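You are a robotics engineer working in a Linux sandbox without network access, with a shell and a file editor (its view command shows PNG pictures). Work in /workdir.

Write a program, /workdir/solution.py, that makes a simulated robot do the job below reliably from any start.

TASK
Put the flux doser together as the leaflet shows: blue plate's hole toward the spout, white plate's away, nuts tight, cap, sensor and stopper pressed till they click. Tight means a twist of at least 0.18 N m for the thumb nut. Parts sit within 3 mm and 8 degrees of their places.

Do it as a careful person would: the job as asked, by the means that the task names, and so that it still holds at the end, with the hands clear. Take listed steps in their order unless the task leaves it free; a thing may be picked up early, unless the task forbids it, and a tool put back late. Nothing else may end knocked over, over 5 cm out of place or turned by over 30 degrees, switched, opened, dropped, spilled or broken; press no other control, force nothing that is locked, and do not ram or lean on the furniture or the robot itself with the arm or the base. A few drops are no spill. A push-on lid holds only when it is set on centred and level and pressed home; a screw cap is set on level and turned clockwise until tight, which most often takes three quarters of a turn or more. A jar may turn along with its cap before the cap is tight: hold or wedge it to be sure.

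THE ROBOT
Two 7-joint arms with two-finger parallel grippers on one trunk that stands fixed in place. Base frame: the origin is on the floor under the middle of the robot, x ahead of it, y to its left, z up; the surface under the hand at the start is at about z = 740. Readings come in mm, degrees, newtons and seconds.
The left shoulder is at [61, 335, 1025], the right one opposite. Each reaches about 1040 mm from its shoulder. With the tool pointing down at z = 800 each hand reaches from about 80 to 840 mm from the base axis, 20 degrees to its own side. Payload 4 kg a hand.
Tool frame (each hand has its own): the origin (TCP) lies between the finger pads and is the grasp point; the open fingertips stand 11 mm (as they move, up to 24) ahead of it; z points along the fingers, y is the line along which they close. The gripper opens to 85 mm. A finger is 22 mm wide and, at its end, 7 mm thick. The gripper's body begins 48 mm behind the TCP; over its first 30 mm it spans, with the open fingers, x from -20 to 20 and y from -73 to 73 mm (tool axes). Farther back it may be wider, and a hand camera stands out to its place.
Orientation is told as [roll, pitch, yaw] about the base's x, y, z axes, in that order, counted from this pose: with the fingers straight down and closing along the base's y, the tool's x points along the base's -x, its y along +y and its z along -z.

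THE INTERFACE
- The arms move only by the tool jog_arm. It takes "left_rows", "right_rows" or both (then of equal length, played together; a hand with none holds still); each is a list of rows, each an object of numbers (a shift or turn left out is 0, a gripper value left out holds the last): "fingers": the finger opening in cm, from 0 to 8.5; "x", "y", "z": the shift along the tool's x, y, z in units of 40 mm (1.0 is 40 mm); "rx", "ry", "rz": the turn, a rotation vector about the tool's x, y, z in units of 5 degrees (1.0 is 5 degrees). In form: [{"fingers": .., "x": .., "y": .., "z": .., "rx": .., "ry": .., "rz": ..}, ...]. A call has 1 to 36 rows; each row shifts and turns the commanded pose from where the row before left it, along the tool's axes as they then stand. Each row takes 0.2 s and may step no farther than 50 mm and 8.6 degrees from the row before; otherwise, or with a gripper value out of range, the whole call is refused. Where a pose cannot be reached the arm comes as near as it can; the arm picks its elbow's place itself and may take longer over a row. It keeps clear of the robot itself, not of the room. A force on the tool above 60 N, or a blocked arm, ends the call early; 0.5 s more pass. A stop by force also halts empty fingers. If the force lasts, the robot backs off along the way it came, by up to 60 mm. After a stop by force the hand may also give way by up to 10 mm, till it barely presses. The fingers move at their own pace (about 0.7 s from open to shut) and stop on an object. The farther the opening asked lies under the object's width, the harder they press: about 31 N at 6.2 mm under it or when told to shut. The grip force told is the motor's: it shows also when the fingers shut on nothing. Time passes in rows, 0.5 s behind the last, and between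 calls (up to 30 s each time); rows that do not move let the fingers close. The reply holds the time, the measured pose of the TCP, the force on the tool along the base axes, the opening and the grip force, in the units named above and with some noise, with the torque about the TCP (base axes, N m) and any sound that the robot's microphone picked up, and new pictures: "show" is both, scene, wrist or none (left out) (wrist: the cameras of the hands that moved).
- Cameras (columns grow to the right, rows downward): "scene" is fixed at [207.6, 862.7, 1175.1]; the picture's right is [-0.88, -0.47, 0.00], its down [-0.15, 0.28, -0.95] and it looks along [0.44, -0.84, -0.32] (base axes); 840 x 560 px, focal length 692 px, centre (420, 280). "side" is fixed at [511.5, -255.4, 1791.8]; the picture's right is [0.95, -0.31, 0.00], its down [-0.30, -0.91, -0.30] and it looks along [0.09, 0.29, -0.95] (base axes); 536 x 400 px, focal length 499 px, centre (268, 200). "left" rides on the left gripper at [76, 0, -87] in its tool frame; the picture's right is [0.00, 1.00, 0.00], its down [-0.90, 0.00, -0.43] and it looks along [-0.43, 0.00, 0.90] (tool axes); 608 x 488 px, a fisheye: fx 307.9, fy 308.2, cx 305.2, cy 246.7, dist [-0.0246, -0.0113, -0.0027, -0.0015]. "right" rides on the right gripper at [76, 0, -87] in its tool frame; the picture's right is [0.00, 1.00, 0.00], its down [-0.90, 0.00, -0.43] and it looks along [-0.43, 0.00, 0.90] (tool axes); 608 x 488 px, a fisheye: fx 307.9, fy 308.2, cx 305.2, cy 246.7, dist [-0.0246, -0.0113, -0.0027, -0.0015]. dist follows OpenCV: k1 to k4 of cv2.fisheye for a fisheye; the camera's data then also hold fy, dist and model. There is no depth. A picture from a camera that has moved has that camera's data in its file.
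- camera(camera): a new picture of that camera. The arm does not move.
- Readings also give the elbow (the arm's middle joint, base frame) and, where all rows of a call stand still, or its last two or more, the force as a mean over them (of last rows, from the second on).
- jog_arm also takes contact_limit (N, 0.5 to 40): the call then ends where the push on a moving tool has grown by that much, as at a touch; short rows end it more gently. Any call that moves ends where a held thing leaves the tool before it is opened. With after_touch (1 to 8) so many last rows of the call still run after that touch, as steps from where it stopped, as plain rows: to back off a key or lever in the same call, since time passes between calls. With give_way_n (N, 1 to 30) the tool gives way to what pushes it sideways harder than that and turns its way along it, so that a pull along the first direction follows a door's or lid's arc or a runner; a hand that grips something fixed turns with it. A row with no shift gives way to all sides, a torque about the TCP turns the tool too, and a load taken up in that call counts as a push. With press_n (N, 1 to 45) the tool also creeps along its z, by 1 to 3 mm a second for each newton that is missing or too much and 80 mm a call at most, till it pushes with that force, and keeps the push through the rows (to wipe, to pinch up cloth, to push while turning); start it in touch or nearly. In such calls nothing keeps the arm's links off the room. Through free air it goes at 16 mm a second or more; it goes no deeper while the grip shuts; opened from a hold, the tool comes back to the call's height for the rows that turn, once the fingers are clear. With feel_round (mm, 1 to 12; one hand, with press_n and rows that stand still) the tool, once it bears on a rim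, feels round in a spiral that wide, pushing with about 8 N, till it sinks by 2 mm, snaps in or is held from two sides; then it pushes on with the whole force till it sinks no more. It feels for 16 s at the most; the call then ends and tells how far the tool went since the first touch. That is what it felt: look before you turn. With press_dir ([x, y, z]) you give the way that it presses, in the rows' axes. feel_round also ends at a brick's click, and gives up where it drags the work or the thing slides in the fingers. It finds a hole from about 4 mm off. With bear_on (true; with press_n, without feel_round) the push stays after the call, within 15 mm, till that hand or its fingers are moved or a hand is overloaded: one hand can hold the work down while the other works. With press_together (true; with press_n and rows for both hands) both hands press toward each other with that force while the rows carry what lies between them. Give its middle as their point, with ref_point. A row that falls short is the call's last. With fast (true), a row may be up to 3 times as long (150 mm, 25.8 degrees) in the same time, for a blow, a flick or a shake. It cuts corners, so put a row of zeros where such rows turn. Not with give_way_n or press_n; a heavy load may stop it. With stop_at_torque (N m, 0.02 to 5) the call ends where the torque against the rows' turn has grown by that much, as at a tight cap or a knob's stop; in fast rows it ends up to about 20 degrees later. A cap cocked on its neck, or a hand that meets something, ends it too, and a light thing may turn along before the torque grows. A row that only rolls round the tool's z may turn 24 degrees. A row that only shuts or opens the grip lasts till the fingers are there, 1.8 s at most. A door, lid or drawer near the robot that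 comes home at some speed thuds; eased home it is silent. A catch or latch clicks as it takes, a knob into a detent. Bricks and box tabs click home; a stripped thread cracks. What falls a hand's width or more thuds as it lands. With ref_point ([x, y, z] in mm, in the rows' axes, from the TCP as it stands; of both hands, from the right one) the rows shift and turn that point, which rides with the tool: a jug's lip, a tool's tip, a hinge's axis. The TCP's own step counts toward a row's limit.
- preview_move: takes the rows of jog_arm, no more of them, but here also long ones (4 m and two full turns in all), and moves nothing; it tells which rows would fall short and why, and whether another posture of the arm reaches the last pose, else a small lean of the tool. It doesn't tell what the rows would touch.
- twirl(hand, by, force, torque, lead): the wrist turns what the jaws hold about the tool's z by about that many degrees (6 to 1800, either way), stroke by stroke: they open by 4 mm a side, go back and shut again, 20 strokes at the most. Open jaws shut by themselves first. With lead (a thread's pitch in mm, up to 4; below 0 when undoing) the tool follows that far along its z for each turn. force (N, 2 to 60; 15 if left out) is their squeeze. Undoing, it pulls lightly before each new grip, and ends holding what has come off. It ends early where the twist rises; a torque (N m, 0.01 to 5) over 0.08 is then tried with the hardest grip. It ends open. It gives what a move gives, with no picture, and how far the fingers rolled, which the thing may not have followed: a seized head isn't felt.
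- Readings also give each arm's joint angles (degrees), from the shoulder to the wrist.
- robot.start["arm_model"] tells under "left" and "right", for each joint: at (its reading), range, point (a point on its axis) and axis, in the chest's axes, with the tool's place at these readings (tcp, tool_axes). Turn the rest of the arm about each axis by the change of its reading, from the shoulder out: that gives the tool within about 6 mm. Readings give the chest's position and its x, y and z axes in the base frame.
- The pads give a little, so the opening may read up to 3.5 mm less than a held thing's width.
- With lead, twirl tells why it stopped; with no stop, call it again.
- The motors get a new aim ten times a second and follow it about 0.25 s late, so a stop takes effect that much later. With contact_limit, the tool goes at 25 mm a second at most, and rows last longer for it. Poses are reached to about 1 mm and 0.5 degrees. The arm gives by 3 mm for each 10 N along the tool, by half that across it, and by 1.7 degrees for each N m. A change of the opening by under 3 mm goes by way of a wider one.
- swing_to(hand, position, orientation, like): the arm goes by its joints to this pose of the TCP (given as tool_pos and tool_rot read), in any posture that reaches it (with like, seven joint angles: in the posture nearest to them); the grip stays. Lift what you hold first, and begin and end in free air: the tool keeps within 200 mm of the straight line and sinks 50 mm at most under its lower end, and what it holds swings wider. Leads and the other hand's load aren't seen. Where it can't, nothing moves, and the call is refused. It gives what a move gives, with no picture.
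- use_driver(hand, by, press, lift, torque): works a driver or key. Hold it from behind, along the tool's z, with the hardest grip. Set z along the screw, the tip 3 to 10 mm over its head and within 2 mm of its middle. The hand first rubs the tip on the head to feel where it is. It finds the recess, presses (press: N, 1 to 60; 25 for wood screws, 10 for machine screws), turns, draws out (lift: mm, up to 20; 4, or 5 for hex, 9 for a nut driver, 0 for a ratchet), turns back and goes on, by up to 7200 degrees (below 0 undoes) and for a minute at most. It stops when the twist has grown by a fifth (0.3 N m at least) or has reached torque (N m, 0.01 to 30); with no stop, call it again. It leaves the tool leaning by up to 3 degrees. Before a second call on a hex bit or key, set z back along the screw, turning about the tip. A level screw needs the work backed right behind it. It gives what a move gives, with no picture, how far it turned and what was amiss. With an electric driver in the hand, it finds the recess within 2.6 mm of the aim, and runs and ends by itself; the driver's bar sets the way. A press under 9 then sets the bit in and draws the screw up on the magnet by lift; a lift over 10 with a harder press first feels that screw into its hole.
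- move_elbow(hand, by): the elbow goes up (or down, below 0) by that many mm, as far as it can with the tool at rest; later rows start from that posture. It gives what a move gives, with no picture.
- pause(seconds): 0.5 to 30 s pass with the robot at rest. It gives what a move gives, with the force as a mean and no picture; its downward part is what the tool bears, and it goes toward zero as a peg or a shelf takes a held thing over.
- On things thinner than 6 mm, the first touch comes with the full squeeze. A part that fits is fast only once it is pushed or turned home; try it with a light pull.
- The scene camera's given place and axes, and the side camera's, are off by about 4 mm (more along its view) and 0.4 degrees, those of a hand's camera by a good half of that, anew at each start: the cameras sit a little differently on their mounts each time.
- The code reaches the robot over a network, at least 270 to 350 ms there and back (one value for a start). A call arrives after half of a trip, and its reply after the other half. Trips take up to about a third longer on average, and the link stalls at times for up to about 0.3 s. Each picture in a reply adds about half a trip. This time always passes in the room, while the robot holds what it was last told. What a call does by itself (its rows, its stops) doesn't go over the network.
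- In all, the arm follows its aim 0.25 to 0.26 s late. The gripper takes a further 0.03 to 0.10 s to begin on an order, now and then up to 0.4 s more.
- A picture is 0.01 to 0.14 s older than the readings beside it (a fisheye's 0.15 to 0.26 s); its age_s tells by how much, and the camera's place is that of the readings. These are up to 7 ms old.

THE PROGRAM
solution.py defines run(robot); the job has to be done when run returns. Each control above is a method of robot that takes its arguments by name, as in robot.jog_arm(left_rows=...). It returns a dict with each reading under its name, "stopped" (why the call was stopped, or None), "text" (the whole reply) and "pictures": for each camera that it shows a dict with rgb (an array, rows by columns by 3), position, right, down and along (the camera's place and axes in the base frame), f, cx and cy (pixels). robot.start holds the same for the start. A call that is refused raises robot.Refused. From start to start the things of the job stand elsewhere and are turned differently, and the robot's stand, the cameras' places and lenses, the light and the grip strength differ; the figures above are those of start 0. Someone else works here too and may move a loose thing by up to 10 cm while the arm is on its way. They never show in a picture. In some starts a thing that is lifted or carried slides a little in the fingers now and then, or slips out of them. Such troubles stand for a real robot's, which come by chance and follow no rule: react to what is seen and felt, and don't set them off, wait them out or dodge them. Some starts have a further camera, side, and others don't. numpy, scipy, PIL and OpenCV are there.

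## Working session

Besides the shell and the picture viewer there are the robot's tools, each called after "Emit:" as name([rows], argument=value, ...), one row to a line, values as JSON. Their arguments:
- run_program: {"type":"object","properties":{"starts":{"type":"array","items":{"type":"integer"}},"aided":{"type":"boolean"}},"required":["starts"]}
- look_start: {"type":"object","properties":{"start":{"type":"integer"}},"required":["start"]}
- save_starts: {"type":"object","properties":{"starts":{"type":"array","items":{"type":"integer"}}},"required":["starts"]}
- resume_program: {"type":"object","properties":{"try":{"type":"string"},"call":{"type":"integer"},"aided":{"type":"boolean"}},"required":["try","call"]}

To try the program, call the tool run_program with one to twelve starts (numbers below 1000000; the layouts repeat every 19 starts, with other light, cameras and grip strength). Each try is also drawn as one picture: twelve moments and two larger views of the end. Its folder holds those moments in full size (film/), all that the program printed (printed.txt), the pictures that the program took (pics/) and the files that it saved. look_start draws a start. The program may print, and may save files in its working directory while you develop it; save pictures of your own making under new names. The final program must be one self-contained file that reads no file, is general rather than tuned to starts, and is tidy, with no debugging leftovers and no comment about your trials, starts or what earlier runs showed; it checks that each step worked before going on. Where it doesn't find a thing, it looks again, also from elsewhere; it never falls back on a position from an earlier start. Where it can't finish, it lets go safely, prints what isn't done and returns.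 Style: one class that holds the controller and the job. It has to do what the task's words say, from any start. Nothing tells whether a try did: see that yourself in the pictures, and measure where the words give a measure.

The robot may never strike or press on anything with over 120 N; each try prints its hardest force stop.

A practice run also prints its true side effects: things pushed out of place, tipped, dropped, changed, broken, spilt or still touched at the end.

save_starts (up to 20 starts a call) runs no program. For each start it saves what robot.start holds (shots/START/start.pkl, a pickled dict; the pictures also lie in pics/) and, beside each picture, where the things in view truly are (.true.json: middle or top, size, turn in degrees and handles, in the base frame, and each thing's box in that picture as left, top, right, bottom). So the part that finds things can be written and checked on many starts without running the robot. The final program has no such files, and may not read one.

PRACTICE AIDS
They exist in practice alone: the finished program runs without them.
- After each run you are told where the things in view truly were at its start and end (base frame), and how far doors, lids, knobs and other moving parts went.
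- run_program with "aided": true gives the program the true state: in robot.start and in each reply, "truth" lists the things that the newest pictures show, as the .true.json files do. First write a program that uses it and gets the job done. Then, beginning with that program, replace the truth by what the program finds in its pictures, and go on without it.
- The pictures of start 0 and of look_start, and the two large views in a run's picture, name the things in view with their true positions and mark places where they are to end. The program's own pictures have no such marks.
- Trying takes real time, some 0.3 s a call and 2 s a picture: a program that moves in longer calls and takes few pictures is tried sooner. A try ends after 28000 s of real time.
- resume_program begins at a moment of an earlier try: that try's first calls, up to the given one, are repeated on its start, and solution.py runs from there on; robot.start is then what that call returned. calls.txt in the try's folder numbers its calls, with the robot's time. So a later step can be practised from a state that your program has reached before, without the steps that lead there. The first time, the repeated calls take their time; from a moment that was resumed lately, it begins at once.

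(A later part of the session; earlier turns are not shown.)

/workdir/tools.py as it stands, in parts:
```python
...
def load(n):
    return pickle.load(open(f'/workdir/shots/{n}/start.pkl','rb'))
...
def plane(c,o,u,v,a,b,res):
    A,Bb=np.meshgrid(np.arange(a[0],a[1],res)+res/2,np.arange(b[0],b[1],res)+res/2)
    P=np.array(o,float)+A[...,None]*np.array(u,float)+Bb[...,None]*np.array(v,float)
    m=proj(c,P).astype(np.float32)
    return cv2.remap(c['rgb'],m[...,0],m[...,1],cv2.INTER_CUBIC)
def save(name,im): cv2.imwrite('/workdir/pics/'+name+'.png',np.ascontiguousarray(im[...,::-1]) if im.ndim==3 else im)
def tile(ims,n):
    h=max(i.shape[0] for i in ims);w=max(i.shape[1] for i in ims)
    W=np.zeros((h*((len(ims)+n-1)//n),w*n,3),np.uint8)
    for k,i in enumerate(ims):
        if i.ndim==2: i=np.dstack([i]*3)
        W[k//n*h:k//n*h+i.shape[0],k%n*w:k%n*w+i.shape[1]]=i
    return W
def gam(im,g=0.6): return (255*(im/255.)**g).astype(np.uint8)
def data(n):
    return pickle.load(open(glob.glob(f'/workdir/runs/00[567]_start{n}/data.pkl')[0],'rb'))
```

View /workdir/pics/a.png

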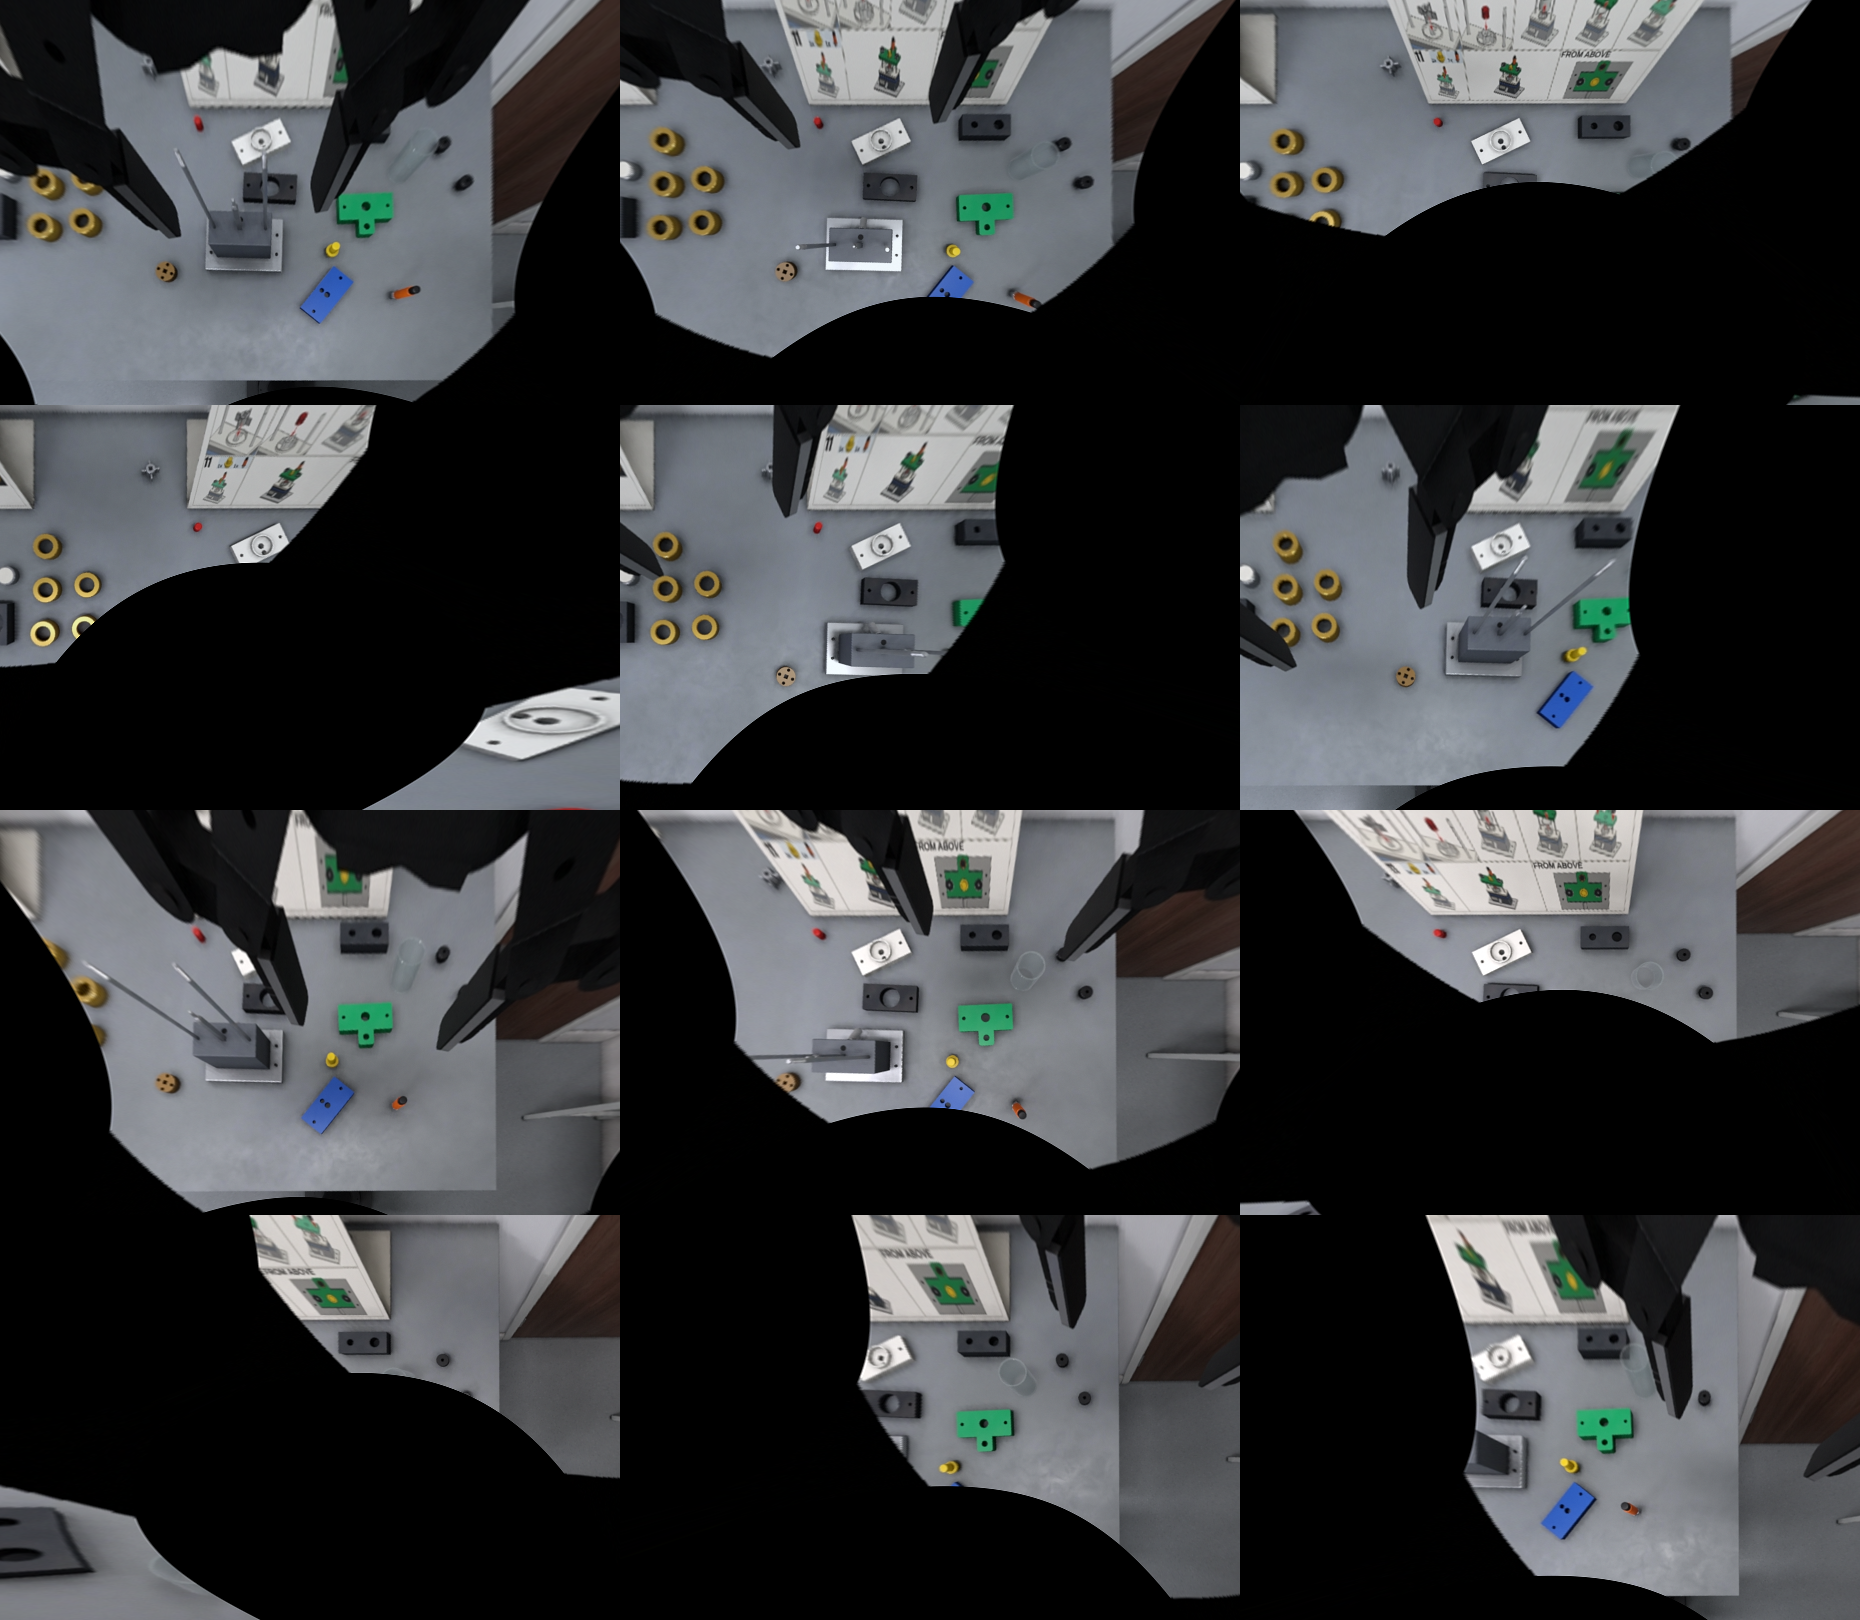

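```bash
cd /workdir; python3 - <<'E'
from tools import *
ims=[]
a=np.radians(-89); u=np.array([np.cos(a),np.sin(a),0]); v=np.array([np.sin(a),-np.cos(a),0])
for nm,z in (('drivetop_0',750),('drivetop_0',800),('drive_90',750),('drive_0',750)):
    c=pickle.load(open(f'runs/003_start2/{nm}.pkl','rb'))[0]
    im=gam(plane(c,[570,103,z],u,v,(-90,90),(-65,65),0.25),.8)
    for x in range(-90,90,10): cv2.line(im,(int((x+90)*4),0),(int((x+90)*4),10 if x%50 else 20),(255,0,0),1)
    for y in range(-60,65,10): cv2.line(im,(0,int((y+65)*4)),(10 if y%50 else 20,int((y+65)*4)),(255,0,0),1)
    ims.append(im)
save('a',tile(ims,2))
E
```

```text
(no output)
```

View /workdir/pics/a.png

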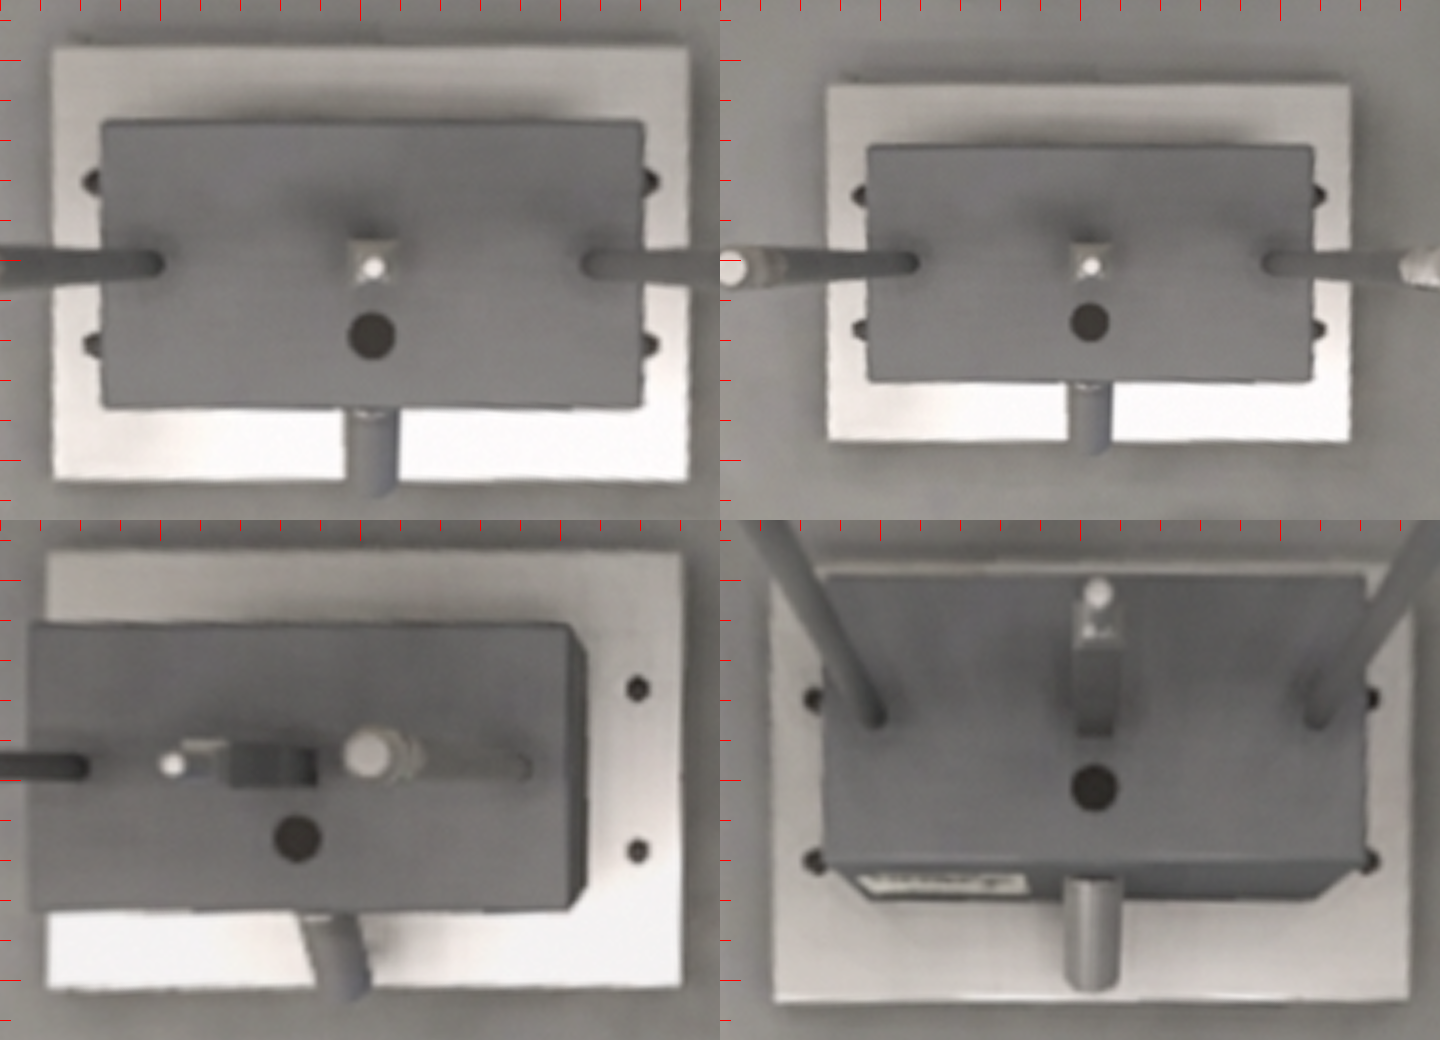

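```bash
mkdir -p /workdir/src; cd /workdir; cat > src/a_head.py <<'E'
"""Assembles the flux doser from its loose parts, in the order of the leaflet."""
from collections import namedtuple

import cv2
import numpy as np
from scipy.spatial.transform import Rotation

# Lengths are in mm, angles in degrees, poses are 4 x 4 matrices.
# A solid is (form, x, y, half size in x, half size in y, bottom, top) in its part's frame, whose
# origin lies in the middle of the part's underside. A flat solid is the mouth of a hole.
Part = namedtuple('Part', 'solids symmetry colour')
View = namedtuple('View', 'hand image lens camera tool opening')


def box(length, width, low, high, x=0.0, y=0.0):
    return 'box', x, y, length / 2, width / 2, low, high


def rod(diameter, low, high, x=0.0, y=0.0, form='rod'):
    return form, x, y, diameter / 2, diameter / 2, low, high


def hole(diameter, level, x=0.0, y=0.0):
    return rod(diameter, level, level, x, y)


def plate(thickness):
    return [box(112, 54, 0, thickness), hole(7.2, thickness, -STUD), hole(7.2, thickness, STUD)]


STUD = 45.0
PARTS = {
    'drive': Part([box(160, 110, 0, 8), box(112, 60, 8, 60), hole(9.6, 60, 0, -14.5),
                   rod(6, 60, 176, -STUD), rod(6, 60, 176, STUD), box(8, 8, 60, 105)]
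                  + [hole(5.5, 8, x, y) for x in (-70, 70) for y in (-20, 20)], 360, 'grey'),
    'blue plate': Part(plate(10) + [hole(12, 10), hole(9.6, 10, 0, -14.5)], 360, 'blue'),
    'wheel': Part([rod(40, 0, 12), box(8.6, 8.6, 12, 12)]
                  + [hole(6.6, 12, x, y) for x, y in ((14.5, 0), (0, 14.5), (-14.5, 0), (0, -14.5))],
                  90, 'brown'),
    'housing': Part(plate(12) + [hole(42, 12)], 180, 'black'),
    'white plate': Part(plate(10) + [hole(12, 10), hole(9.6, 10, 0, 14.5), hole(42, 16), hole(46, 16)],
                        360, 'white'),
    'stirrer': Part([rod(19, 0, 16), box(8.6, 8.6, 16, 16), box(38, 2.6, 0, 12), box(2.6, 38, 0, 12)],
                    90, 'grey'),
    'cap': Part([rod(16, 0, 14)], 0, 'red'),
    'barrel': Part([rod(52, 0, 55, form='glass'), hole(47, 55)], 0, 'grey'),
    'holder': Part(plate(14) + [box(32, 40, 0, 14, 0, 38), hole(18.6, 14), hole(12.4, 14, 0, 42)],
                   360, 'green'),
    'nut': Part([rod(16, 0, 6), rod(26, 6, 16), hole(6, 16)], 0, 'black'),
    'stopper': Part([rod(18, 0, 10), rod(26, 10, 14), rod(16, 14, 30)], 0, 'yellow'),
    'sensor': Part([rod(12, 0, 12), rod(19, 12, 16), rod(16, 16, 48), rod(13, 48, 58)], 0, 'orange'),
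}


def pose_of(position=(0, 0, 0), turn=(0, 0, 0)):
    """The pose with this position and this rotation vector."""
    pose = np.eye(4)
    pose[:3, :3] = Rotation.from_rotvec(turn, degrees=True).as_matrix()
    pose[:3, 3] = position
    return pose


def spin(yaw):
    return pose_of(turn=(0, 0, yaw))


def carry(pose, points):
    return np.asarray(points) @ pose[:3, :3].T + pose[:3, 3]


def inverse(pose):
    return np.linalg.inv(pose)


def turn_of(pose):
    return Rotation.from_matrix(pose[:3, :3]).as_rotvec(degrees=True)


def heading(vector):
    return np.degrees(np.arctan2(vector[1], vector[0]))


def wrap(angle, period=360):
    return (angle + period / 2) % period - period / 2


def length(vector):
    return np.linalg.norm(vector, axis=-1)

E
cat > src/c_vision.py <<'E'
    # ---- Seeing: outlines of known solids, fitted to the edges in the hand cameras' pictures ----

    def view_of(self, hand, picture, tool, opening):
        camera = np.eye(4)
        axes = np.column_stack([picture[key] for key in ('right', 'down', 'along')])
        camera[:3, :3] = Rotation.from_matrix(axes).as_matrix()
        camera[:3, 3] = picture['position']
        lens = (np.array([picture['f'], picture.get('fy', picture['f'])]),
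                np.array([picture['cx'], picture['cy']]), np.array(picture.get('dist', np.zeros(4))))
        return View(hand, np.asarray(picture['rgb'])[..., :3], lens, camera, tool, opening)

    def eye(self, view):
        """The camera's pose, corrected for how it sits on its mount."""
        return view.camera @ self.mount[view.hand]

    def project(self, view, points, eye=None):
        local = carry(inverse(self.eye(view) if eye is None else eye), points)
        focal, centre, dist = view.lens
        off_axis = np.hypot(local[..., 0], local[..., 1]) + 1e-9
        angle = np.minimum(np.arctan2(off_axis, local[..., 2]), 1.3)
        bent = angle * np.polyval([*dist[::-1], 1], angle ** 2)
        return centre + focal * local[..., :2] * (bent / off_axis)[..., None]

    @staticmethod
    def hidden(solids, points, eye):
        """Which points have one of the solids between them and the eye."""
        ray = eye - points + 1e-6
        result = np.zeros(len(points), bool)
        for form, x, y, half_x, half_y, low, high in solids:
            if low == high or form == 'glass':
                continue
            start = points - (x, y, (low + high) / 2)
            half = np.array([half_x, half_y, (high - low) / 2]) - 0.15
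            first, second = (-half - start) / ray, (half - start) / ray
            near, far = np.minimum(first, second).max(1), np.maximum(first, second).min(1)
            if form == 'rod':
                a, b = (ray[:, :2] ** 2).sum(1), (start[:, :2] * ray[:, :2]).sum(1)
                root = np.sqrt(np.maximum(b * b - a * ((start[:, :2] ** 2).sum(1) - half[0] ** 2), 0))
                near, far = np.maximum(near, (-b - root) / a), np.minimum(far, (root - b) / a)
            result |= (near < far) & (far > 0) & (near < 1)
        return result

    def in_sight(self, view, points):
        """Which points lie within the picture and are not covered by the gripper."""
        pixels = self.project(view, points)
        focal, centre, _ = view.lens
        size = np.array(view.image.shape[1::-1])
        inside = (length((pixels - centre) / focal) < 0.96) & ((pixels > 5) & (pixels < size - 6)).all(1)
        back = inverse(view.tool)
        eye = carry(back, self.eye(view)[:3, 3])
        return inside & ~self.hidden(self.gripper(view.opening), carry(back, points), eye)

    def outline(self, solids, eye, step):
        """Points on the edges that show from the eye, and the edges' directions, in the part's frame."""
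        lines, points, directions = [], [], []
        for form, x, y, half_x, half_y, low, high in solids:
            if form == 'box':
                corners = [(x + i * half_x, y + j * half_y) for i, j in ((1, 1), (-1, 1), (-1, -1), (1, -1))]
                lines += [((*corners[i - 1], z), (*corners[i], z)) for z in {low, high} for i in range(4)]
            else:
                angle = np.linspace(0, 2 * np.pi, max(12, int(2 * np.pi * half_x / step)), endpoint=False)
                for z in {low, high}:
                    points.append(np.c_[x + half_x * np.cos(angle), y + half_x * np.sin(angle), 0 * angle + z])
                    directions.append(np.c_[-np.sin(angle), np.cos(angle), 0 * angle])
                offset = eye[:2] - (x, y)
                aside = np.arccos(min(1, half_x / (length(offset) + 1e-9)))
                corners = [(x + half_x * np.cos(a), y + half_x * np.sin(a))
                           for a in np.radians(heading(offset)) + np.array([aside, -aside]) if aside]
            if high > low:
                lines += [((*corner, low), (*corner, high)) for corner in corners]
        for start, end in np.array(lines, float).reshape(-1, 2, 3):
            slant = length(np.cross(end - start, (eye - start) / length(eye - start)))
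            count = int(slant / step)
            points.append(start + np.outer((np.arange(count) + 0.5) / max(count, 1), end - start))
            directions.append(np.tile((end - start) / length(end - start), (count, 1)))
        points, directions = np.vstack(points), np.vstack(directions)
        keep = ~self.hidden(solids, points, eye)
        for form, x, y, half_x, half_y, low, high in solids:
            if high > low and form != 'glass':
                across = np.abs(points[:, :2] - (x, y)) / (half_x - 0.1, half_y - 0.1)
                within = (across.max(1) if form == 'box' else length(across)) < 1
                keep &= ~(within & (points[:, 2] >= low) & (points[:, 2] <= high) & self.is_solid_edge)
        return points[keep], directions[keep]
E
echo ok
```

```text
ok
```

```bash
cd /workdir; python3 - <<'E'
s=open('src/c_vision.py').read()
s=s[:s.index("    def outline(")]
s+='''    @staticmethod
    def edges(solid, eye, step):
        """Points along one solid's rims and upright edges, and the directions of these."""
        form, x, y, half_x, half_y, low, high = solid
        lines, points, directions = [], [], []
        if form == 'box':
            corners = [(x + i * half_x, y + j * half_y) for i, j in ((1, 1), (-1, 1), (-1, -1), (1, -1))]
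            lines += [((*corners[i - 1], z), (*corners[i], z)) for z in {low, high} for i in range(4)]
        else:
            angle = np.linspace(0, 2 * np.pi, max(12, int(2 * np.pi * half_x / step)), endpoint=False)
            for z in {low, high}:
                points.append(np.c_[x + half_x * np.cos(angle), y + half_x * np.sin(angle), 0 * angle + z])
                directions.append(np.c_[-np.sin(angle), np.cos(angle), 0 * angle])
            offset = eye[:2] - (x, y)
            aside = np.arccos(min(1, half_x / (length(offset) + 1e-9)))
            corners = [(x + half_x * np.cos(angle), y + half_x * np.sin(angle))
                       for angle in np.radians(heading(offset)) + np.array([aside, -aside]) if aside]
        if high > low:
            lines += [((*corner, low), (*corner, high)) for corner in corners]
        for start, end in np.array(lines, float).reshape(-1, 2, 3):
            count = int(length(np.cross(end - start, eye - start)) / length(eye - start) / step)
            points.append(start + np.outer((np.arange(count) + 0.5) / max(count, 1), end - start))
            directions.append(np.tile((end - start) / length(end - start), (count, 1)))
        return np.vstack(points), np.vstack(directions)

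    def outline(self, solids, eye, step):
        """The edges of a part that show from the eye, in the part's frame."""
        bodies = [solid for solid in solids if solid[6] > solid[5] and solid[0] != 'glass']
        found = []
        for solid in solids:
            points, directions = self.edges(solid, eye, step)
            keep = ~self.hidden(bodies, points, eye)
            for form, x, y, half_x, half_y, low, high in bodies if solid in bodies else ():
                across = np.abs(points[:, :2] - (x, y)) / (half_x - 0.1, half_y - 0.1)
                within = (across.max(1) if form == 'box' else length(across)) < 1
                keep &= ~(within & (points[:, 2] >= low) & (points[:, 2] <= high))
            found.append(np.hstack([points, directions])[keep])
        found = np.vstack(found)
        return found[:, :3], found[:, 3:]

    def match_edges(self, view, solids, pose, reach, screens=()):
        """Pairs each outline point with the picture's edge within reach (pixels) across it."""
        eye = self.eye(view)[:3, 3]
        step = max(2.5 * length(eye - pose[:3, 3]) / view.lens[0][0], max(s[3] for s in solids) / 40)
        local, directions = self.outline(solids, carry(inverse(pose), eye), step)
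        points = carry(pose, local)
        keep = self.in_sight(view, points)
        for other, place in screens:
            keep &= ~self.hidden(other, carry(inverse(place), points), carry(inverse(place), eye))
        if keep.sum() < 4:
            return None
        local, directions = local[keep], directions[keep]
        pixels = self.project(view, points[keep])
        along = self.project(view, carry(pose, local + 0.1 * directions)) - pixels
        along /= length(along)[:, None] + 1e-12
        normal = along[:, ::-1] * (1, -1)
        offsets = np.arange(-reach - 1.5, reach + 1.6, 0.5)
        grid = pixels[:, None] + offsets[:, None] * normal[:, None]
        image = view.image.astype(np.float32)
        rows = [cv2.remap(image, (grid + shift * along[:, None]).astype(np.float32), None, cv2.INTER_CUBIC)
                for shift in (-1, 0, 1)]
        profile = sum(rows) / 3
        slope = length(profile[:, 2:] - profile[:, :-2])
        slope = (slope[:, 2:] + 2 * slope[:, 1:-1] + slope[:, :-2]) / 4
        before, at, after = slope[:, :-2], slope[:, 1:-1], slope[:, 2:]
        merit = np.sqrt(at) * ((at >= before) & (at >= after)) * np.exp(-0.5 * (offsets[3:-3] / (0.7 * reach)) ** 2)
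        each, best = np.arange(len(local)), merit.argmax(1)
        before, at, after = before[each, best], at[each, best], after[each, best]
        shift = offsets[3:-3][best] + 0.25 * np.clip((after - before) / (2 * at - before - after + 1e-6), -1, 1)
        strength = np.where(merit[each, best] > 0, at, 0)
        return local, normal, (pixels * normal).sum(1) + shift, strength ** 2 / (strength ** 2 + FAINT ** 2)

    def fit(self, solids, views, pose, spread, reaches=(6, 4, 2.5, 1.5), axes=None, screens=(), calibrate=False):
        """Moves a part's pose till its outline lies on the pictures' edges.

        spread is how far the pose may plausibly be off (three shifts, three turns) along the given
        axes. With calibrate, the mount of the views' camera is corrected too. Returns the pose and
        the share of the outline that was found.
        """
        frame = np.eye(4)
        frame[:3, :3] = (pose if axes is None else axes)[:3, :3]
        frame[:3, 3] = carry(pose, (0, 0, max(solid[6] for solid in solids) / 2))
        scale = np.r_[spread, MOUNT_SPREAD if calibrate else np.zeros(6)]
        free = np.flatnonzero(scale)
        state = np.zeros(12)

        def placed(values):
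            return frame @ pose_of(values[:3], values[3:6]) @ inverse(frame) @ pose

        def misses(values, pairs):
            place = placed(values)
            return np.concatenate([
                (self.project(view, carry(place, local),
                              view.camera @ pose_of(values[6:9], values[9:]) if calibrate else None)
                 * normal).sum(1) - target for view, (local, normal, target, _) in pairs])

        for reach in reaches:
            pairs = [(view, self.match_edges(view, solids, placed(state), reach, screens)) for view in views]
            pairs = [pair for pair in pairs if pair[1] is not None]
            if not pairs:
                return pose, 0.0
            trust = np.concatenate([match[3] for _, match in pairs])
            miss = misses(state, pairs)
            slopes = np.column_stack([(misses(state + 0.01 * np.eye(12)[i], pairs) - miss) / 0.01 for i in free])
            start, first = state[free], miss
            for width in np.geomspace(reach / 2, reach / 4, 5):
                weight = trust / (1 + (miss / width) ** 2) ** 2 / (2 * width) ** 2
                stiffness = np.diag(scale[free] ** -2.0)
                change = np.linalg.solve(slopes.T @ (slopes * weight[:, None]) + stiffness,
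                                         -slopes.T @ (weight * first) - stiffness @ start)
                state[free], miss = start + change, first + slopes @ change
            if calibrate:
                self.mount[views[0].hand] = pose_of(state[6:9], state[9:])
        return placed(state), float(np.mean(trust * np.exp(-0.5 * (miss / 0.6) ** 2)))
'''
open('src/c_vision.py','w').write(s)
h=open('src/a_head.py').read()
h=h.replace("STUD = 45.0\n","STUD = 45.0\nFAINT = 5.0\nMOUNT_SPREAD = (2.5, 2.5, 2.5, 0.3, 0.3, 0.3)\n")
open('src/a_head.py','w').write(h)
E
cat > src/b_class.py <<'E'

class Assembler:
    """The robot's controller and the assembly job."""

    def __init__(self, robot):
        self.robot = robot
        self.mount = {hand: np.eye(4) for hand in ('left', 'right')}
        self.table = 740.0

    @staticmethod
    def fingertip(opening):
        """How far the fingertips stand ahead of the TCP."""
        return float(np.interp(opening, (0, 16, 26, 40, 54, 70, 85), (24.2, 24.2, 23.7, 22.3, 20, 16, 10.9)))

    def gripper(self, opening):
        """The gripper as solids in the tool's frame."""
        tip, inner = self.fingertip(opening), opening / 2
        solids = [box(42, 84, -100, -46), rod(78, -190, -96), box(26, 34, -117, -78, -40)]
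        for side in (-1, 1):
            solids += [box(24, 9, tip - 20, tip + 1, 0, side * (inner + 4)),
                       box(24, 17, tip - 40, tip - 14, 0, side * (inner + 8)),
                       box(42, 36, tip - 62, tip - 38, 0, side * (inner + 14)),
                       box(42, inner + 22, -82, tip - 58, 0, side * (inner / 2 + 21))]
        return solids

E
cat > off.py <<'E'
from tools import *
import time
def build(parts='abcdefg'):
    return ''.join(open(f).read() for f in sorted(glob.glob('/workdir/src/*.py')) if f.split('/')[-1][0] in parts)
exec(build())
R0=np.diag([-1.,1,-1])
def toolpose(p,r):
    T=np.eye(4);T[:3,:3]=Rotation.from_euler('xyz',r,degrees=True).as_matrix()@R0;T[:3,3]=p;return T
class Stub:
    def __init__(s,n=0): s.start=load(n%19)
NAMES={'doser drive':'drive','outlet plate':'blue plate','pocket wheel':'wheel','wheel housing':'housing','inlet plate':'white plate','stirrer':'stirrer','shaft cap':'cap','barrel':'barrel','bottle holder':'holder','thumb nut':'nut','dust stopper':'stopper','level sensor':'sensor'}
def tpose(t):
    T=pose_of((*t['centre'][:2],740),(0,0,t['yaw']))
    return T@pose_of((0,-15.5,0)) if t['name']=='bottle holder' else T
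def setup(n):
    A=Assembler(Stub(n)); shots,T=data(n)
    V=[(tag,A.view_of(h,pic,toolpose(p,r),85)) for tag,h,pic,p,r in shots]
    P={}
    for t in T:
        if t['name'] in NAMES:
            l=P.setdefault(NAMES[t['name']],[])
            if all(length(q[:2,3]-tpose(t)[:2,3])>5 for q in l): l.append(tpose(t))
    return A,V,P
def overlay(A,v,solids,pose,zoom=4,size=None,g=.7,step=None):
    eye=A.eye(v)[:3,3]
    L,D=A.outline(solids,carry(inverse(pose),eye),step or 2.*length(eye-pose[:3,3])/308); P=carry(pose,L); k=A.in_sight(v,P); px=A.project(v,P)
    c=(px.min(0)+px.max(0))/2
    size=size or 400
    if zoom is None: zoom=size/((px.max(0)-px.min(0)).max()+20)
    M=np.array([[zoom,0,size/2-zoom*c[0]],[0,zoom,size/2-zoom*c[1]]])
    im=gam(cv2.warpAffine(v.image,M,(size,size),flags=cv2.INTER_CUBIC),g).copy()
    for p,kk in zip(px,k):
        q=(M@np.r_[p,1]); cv2.circle(im,(int(q[0]*16+8),int(q[1]*16+8)),12,(255,0,255) if kk else (0,255,255),-1,cv2.LINE_AA,4)
    return im
E
python3 - <<'E'
from off import *
for n in list(range(19,38)):
    A,V,P=setup(n)
    for h in ('left','right'):
        vs=[v for t,v in V if t=='drive' and v.hand==h]
        if not vs: continue
        t0=time.time()
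        p,q=A.fit(PARTS['drive'].solids,vs,P['drive'][0],(5,5,1,0,0,3),(8,6,4,2.5,1.5,1.5),calibrate=True)
        d=inverse(P['drive'][0])@p
        print(n,h[0],round(q,2),d[:3,3],turn_of(d)[2].round(2),A.mount[h][:3,3],turn_of(A.mount[h]),round(time.time()-t0,1))
        if n==21 and h=='left': save('a',tile([overlay(A,v,PARTS['drive'].solids,p,None,750) for v in vs[:2]],2))
E
```

```text
19 l 0.59 [-0.28  1.2  -0.32] 0.51 [ 1.96  2.61 -0.3 ] [-0.03  0.15 -0.01] 0.6
19 r 0.67 [-0.52  0.99  0.15] 0.35 [0.96 0.57 2.22] [0.14 0.1  0.23] 0.5
20 l 0.64 [-0.12 -0.36 -0.45] 0.53 [-0.16  1.73 -1.77] [ 0.33  0.16 -0.16] 0.5
20 r 0.73 [-0.48 -0.55 -0.56] 0.5 [-0.56  3.67 -2.93] [0.32 0.19 0.1 ] 0.6
21 l 0.75 [ 0.61  0.2  -0.09] 0.32 [-0.13  1.6  -1.72] [ 0.28  0.01 -0.32] 0.7
21 r 0.68 [0.59 0.23 0.02] 0.24 [1.23 2.08 1.  ] [ 0.27  0.   -0.35] 0.7
22 l 0.66 [ 0.15 -0.33 -0.52] -0.27 [ 1.07  0.27 -3.31] [ 0.24  0.18 -0.33] 0.5
22 r 0.69 [ 0.73 -0.49 -0.28] -0.1 [-0.15  2.78 -0.41] [ 0.08  0.1  -0.12] 0.5
23 l 0.7 [ 0.41 -0.6  -0.4 ] 0.41 [ 1.28  0.07 -1.66] [0.28 0.28 0.22] 0.5
23 r 0.66 [ 0.75  0.05 -0.44] 0.75 [-0.25  0.88 -2.2 ] [-0.    0.18 -0.08] 0.6
24 l 0.72 [-0.82 -0.63  0.05] -0.32 [-1.43  1.45  0.27] [-0.   -0.09  0.29] 0.6
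24 r 0.69 [-0.53 -1.16  0.13] -0.11 [1.22 0.52 1.26] [0.28 0.01 0.12] 0.6
25 l 0.7 [ 0.78 -0.03 -0.36] 0.39 [-0.55  0.25 -3.38] [ 0.29 -0.06 -0.33] 0.6
25 r 0.71 [ 1.03 -0.14 -0.52] 0.3 [ 0.56  0.97 -2.56] [0.33 0.06 0.22] 0.5
26 l 0.69 [ 1.27 -0.99 -0.55] -0.32 [-2.03 -0.26 -3.7 ] [-0.08 -0.   -0.01] 0.7
26 r 0.7 [ 1.46 -0.82 -0.07] -0.2 [-1.26  1.06  0.44] [ 0.23 -0.05  0.34] 0.6
27 l 0.72 [-0.02 -0.78  0.1 ] -0.16 [-2.52  3.12  2.82] [ 0.22  0.24 -0.31] 0.7
27 r 0.7 [ 0.28 -0.84 -0.07] -0.57 [-0.95  0.28 -0.18] [0.25 0.29 0.25] 0.7
28 r 0.72 [-0.69 -0.8  -0.8 ] 0.42 [-0.63  2.06 -3.16] [ 0.18  0.25 -0.06] 0.6
29 l 0.74 [ 0.39  0.33 -0.37] 0.46 [ 1.11 -1.25 -3.02] [ 0.47  0.22 -0.21] 0.6
29 r 0.76 [-0.15  0.58  0.12] 0.35 [-0.65  1.78  1.9 ] [ 0.1  -0.02  0.12] 0.6
30 l 0.67 [ 0.5  -0.61 -0.12] 0.22 [-1.68  1.6  -0.03] [0.31 0.16 0.06] 0.5
30 r 0.71 [ 0.61 -0.69 -0.59] 0.25 [-0.86  0.79 -4.42] [ 0.18 -0.1  -0.15] 0.5
31 l 0.7 [ 0.35 -1.19  0.18] -0.22 [0.25 0.9  1.46] [0.06 0.05 0.15] 0.5
31 r 0.7 [ 0.35 -0.97 -0.04] -0.24 [-1.54  2.59  1.12] [-0.01  0.13  0.02] 0.6
32 l 0.7 [-1.44  0.35  0.32] 0.75 [-0.73  2.51  3.05] [ 0.18  0.15 -0.33] 0.6
32 r 0.75 [-1.65 -0.12  0.21] 0.56 [0.14 1.81 1.46] [0.27 0.22 0.2 ] 0.6
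33 l 0.71 [ 0.55  0.26 -0.39] 0.73 [-0.82  3.14 -0.6 ] [ 0.14 -0.02  0.03] 0.6
34 l 0.68 [-0.01 -0.16  0.09] 0.48 [ 1.02  0.57 -0.17] [ 0.44  0.11 -0.  ] 0.7
34 r 0.69 [-0.04 -0.21 -0.24] 0.51 [ 0.37  0.96 -0.9 ] [0.19 0.   0.11] 0.6
35 l 0.72 [ 0.2   0.46 -0.07] 0.58 [ 0.38  0.81 -0.5 ] [ 0.28  0.02 -0.18] 0.6
35 r 0.65 [0.2  0.61 0.02] 0.84 [0.3  0.57 0.26] [ 0.16  0.23 -0.11] 0.6
36 l 0.74 [-0.54  0.18  0.03] 0.69 [-1.01 -0.37  0.71] [ 0.22  0.22 -0.07] 0.6
36 r 0.71 [-0.46 -0.04 -0.17] 0.7 [-1.56  0.82 -0.1 ] [0.17 0.04 0.01] 0.6
37 l 0.75 [-0.18  0.54 -0.03] 0.36 [-0.13  1.94  0.6 ] [ 0.41  0.28 -0.13] 0.6
37 r 0.74 [-0.21  0.7  -0.2 ] 0.13 [-0.42  1.27 -1.21] [0.22 0.13 0.19] 0.6
```

View /workdir/pics/a.png

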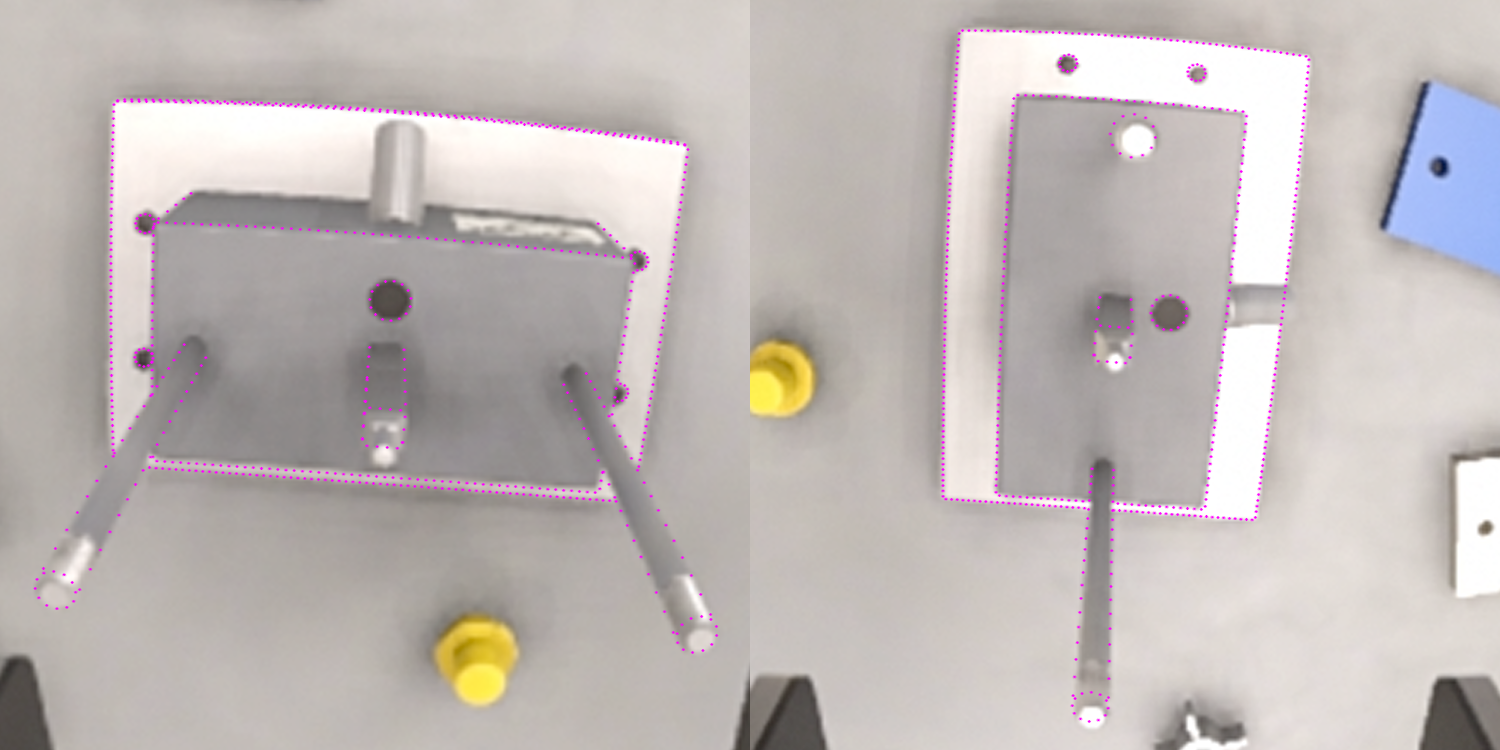

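```bash
cd /workdir; cat > t_dims.py <<'E'
from off import *
def drive(d):
    return [box(d[0],d[1],0,d[2]),box(d[3],d[4],d[2],d[5]),hole(9.6,d[5],0,d[6]),rod(d[7],d[5],174,-d[8]),rod(d[7],d[5],174,d[8])]+[hole(5.5,d[2],x,y) for x in (-d[9],d[9]) for y in (-20,20)]
d0=np.array([160,110,8,112,60,60,-14.5,6,45,70.])
sets=[]
for n in (19,21,23,26,31,34,35,36):
    A,V,P=setup(n)
    for h in ('left','right'):
        vs=[v for t,v in V if v.hand==h and (t=='drive' or length(v.camera[:2,3]-P['drive'][0][:2,3])<260)]
        p,q=A.fit(drive(d0),vs,P['drive'][0],(5,5,1,0,0,3),(8,6,4,2.5,1.5,1.5),calibrate=True)
        sets.append((A,vs,p,h,A.mount[h].copy(),P['drive'][0]))
def score(d,dl=(0,0,0)):
    Q=[];M=[];Y=[]
    for A,vs,p,h,m,t in sets:
        A.mount[h]=np.eye(4)
        vs=[v._replace(lens=(v.lens[0]*(1+dl[2]),v.lens[1]+dl[:2],v.lens[2])) for v in vs]
        p,q=A.fit(drive(d),vs,p,(5,5,1,0,0,3),(6,4,2.5,1.5,1.5),calibrate=True); Q.append(q); M.append(np.r_[A.mount[h][:3,3],turn_of(A.mount[h]),p[2,3]-740,turn_of(inverse(t)@p)[2]])
    return np.mean(Q),np.mean(M,0),np.std(M,0)
print(score(d0))
for dl in ((-.5,-.5,0),(-.5,-1,0),(-.5,-.5,.003),(-.5,-.5,-.003)): print(dl,score(d0,dl))
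for i,st in ((2,1),(3,.5),(4,.5),(5,1),(7,.4),(8,.3),(9,.4)):
    e=np.eye(10)[i]*st
    print(i,d0[i],st,[round(score(d0+k*e,(-.5,-.5,0))[0],4) for k in (-1,1)])
E
time python3 t_dims.py
```

```text
(np.float64(0.6607845483183414), array([ 0.22,  0.88,  0.16,  0.18,  0.03,  0.06, -0.36,  0.25]), array([1.12, 0.54, 1.26, 0.18, 0.18, 0.23, 0.56, 0.27]))
(-0.5, -0.5, 0) (np.float64(0.6605592104388228), array([ 0.17,  0.81,  0.15,  0.26, -0.05,  0.05, -0.34,  0.24]), array([1.12, 0.54, 1.25, 0.17, 0.17, 0.23, 0.56, 0.27]))
(-0.5, -1, 0) (np.float64(0.6601259447260963), array([ 0.18,  0.74,  0.13,  0.34, -0.06,  0.05, -0.33,  0.24]), array([1.12, 0.55, 1.24, 0.17, 0.17, 0.23, 0.56, 0.26]))
(-0.5, -0.5, 0.003) (np.float64(0.6624471949086368), array([ 0.21,  1.04, -0.62,  0.31, -0.06,  0.04, -0.44,  0.25]), array([1.12, 0.56, 1.22, 0.17, 0.17, 0.22, 0.53, 0.27]))
(-0.5, -0.5, -0.003) (np.float64(0.6574014671508526), array([ 0.15,  0.59,  0.92,  0.21, -0.05,  0.05, -0.24,  0.24]), array([1.1 , 0.53, 1.3 , 0.18, 0.18, 0.24, 0.58, 0.27]))
2 8.0 1 [np.float64(0.6495), np.float64(0.6589)]
3 112.0 0.5 [np.float64(0.662), np.float64(0.6535)]
4 60.0 0.5 [np.float64(0.6665), np.float64(0.6437)]
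5 60.0 1 [np.float64(0.6613), np.float64(0.6473)]
7 6.0 0.4 [np.float64(0.6623), np.float64(0.651)]
8 45.0 0.3 [np.float64(0.6589), np.float64(0.6582)]
9 70.0 0.4 [np.float64(0.6655), np.float64(0.6542)]
real	2m49.995s
user	2m49.744s
sys	0m0.373s
```

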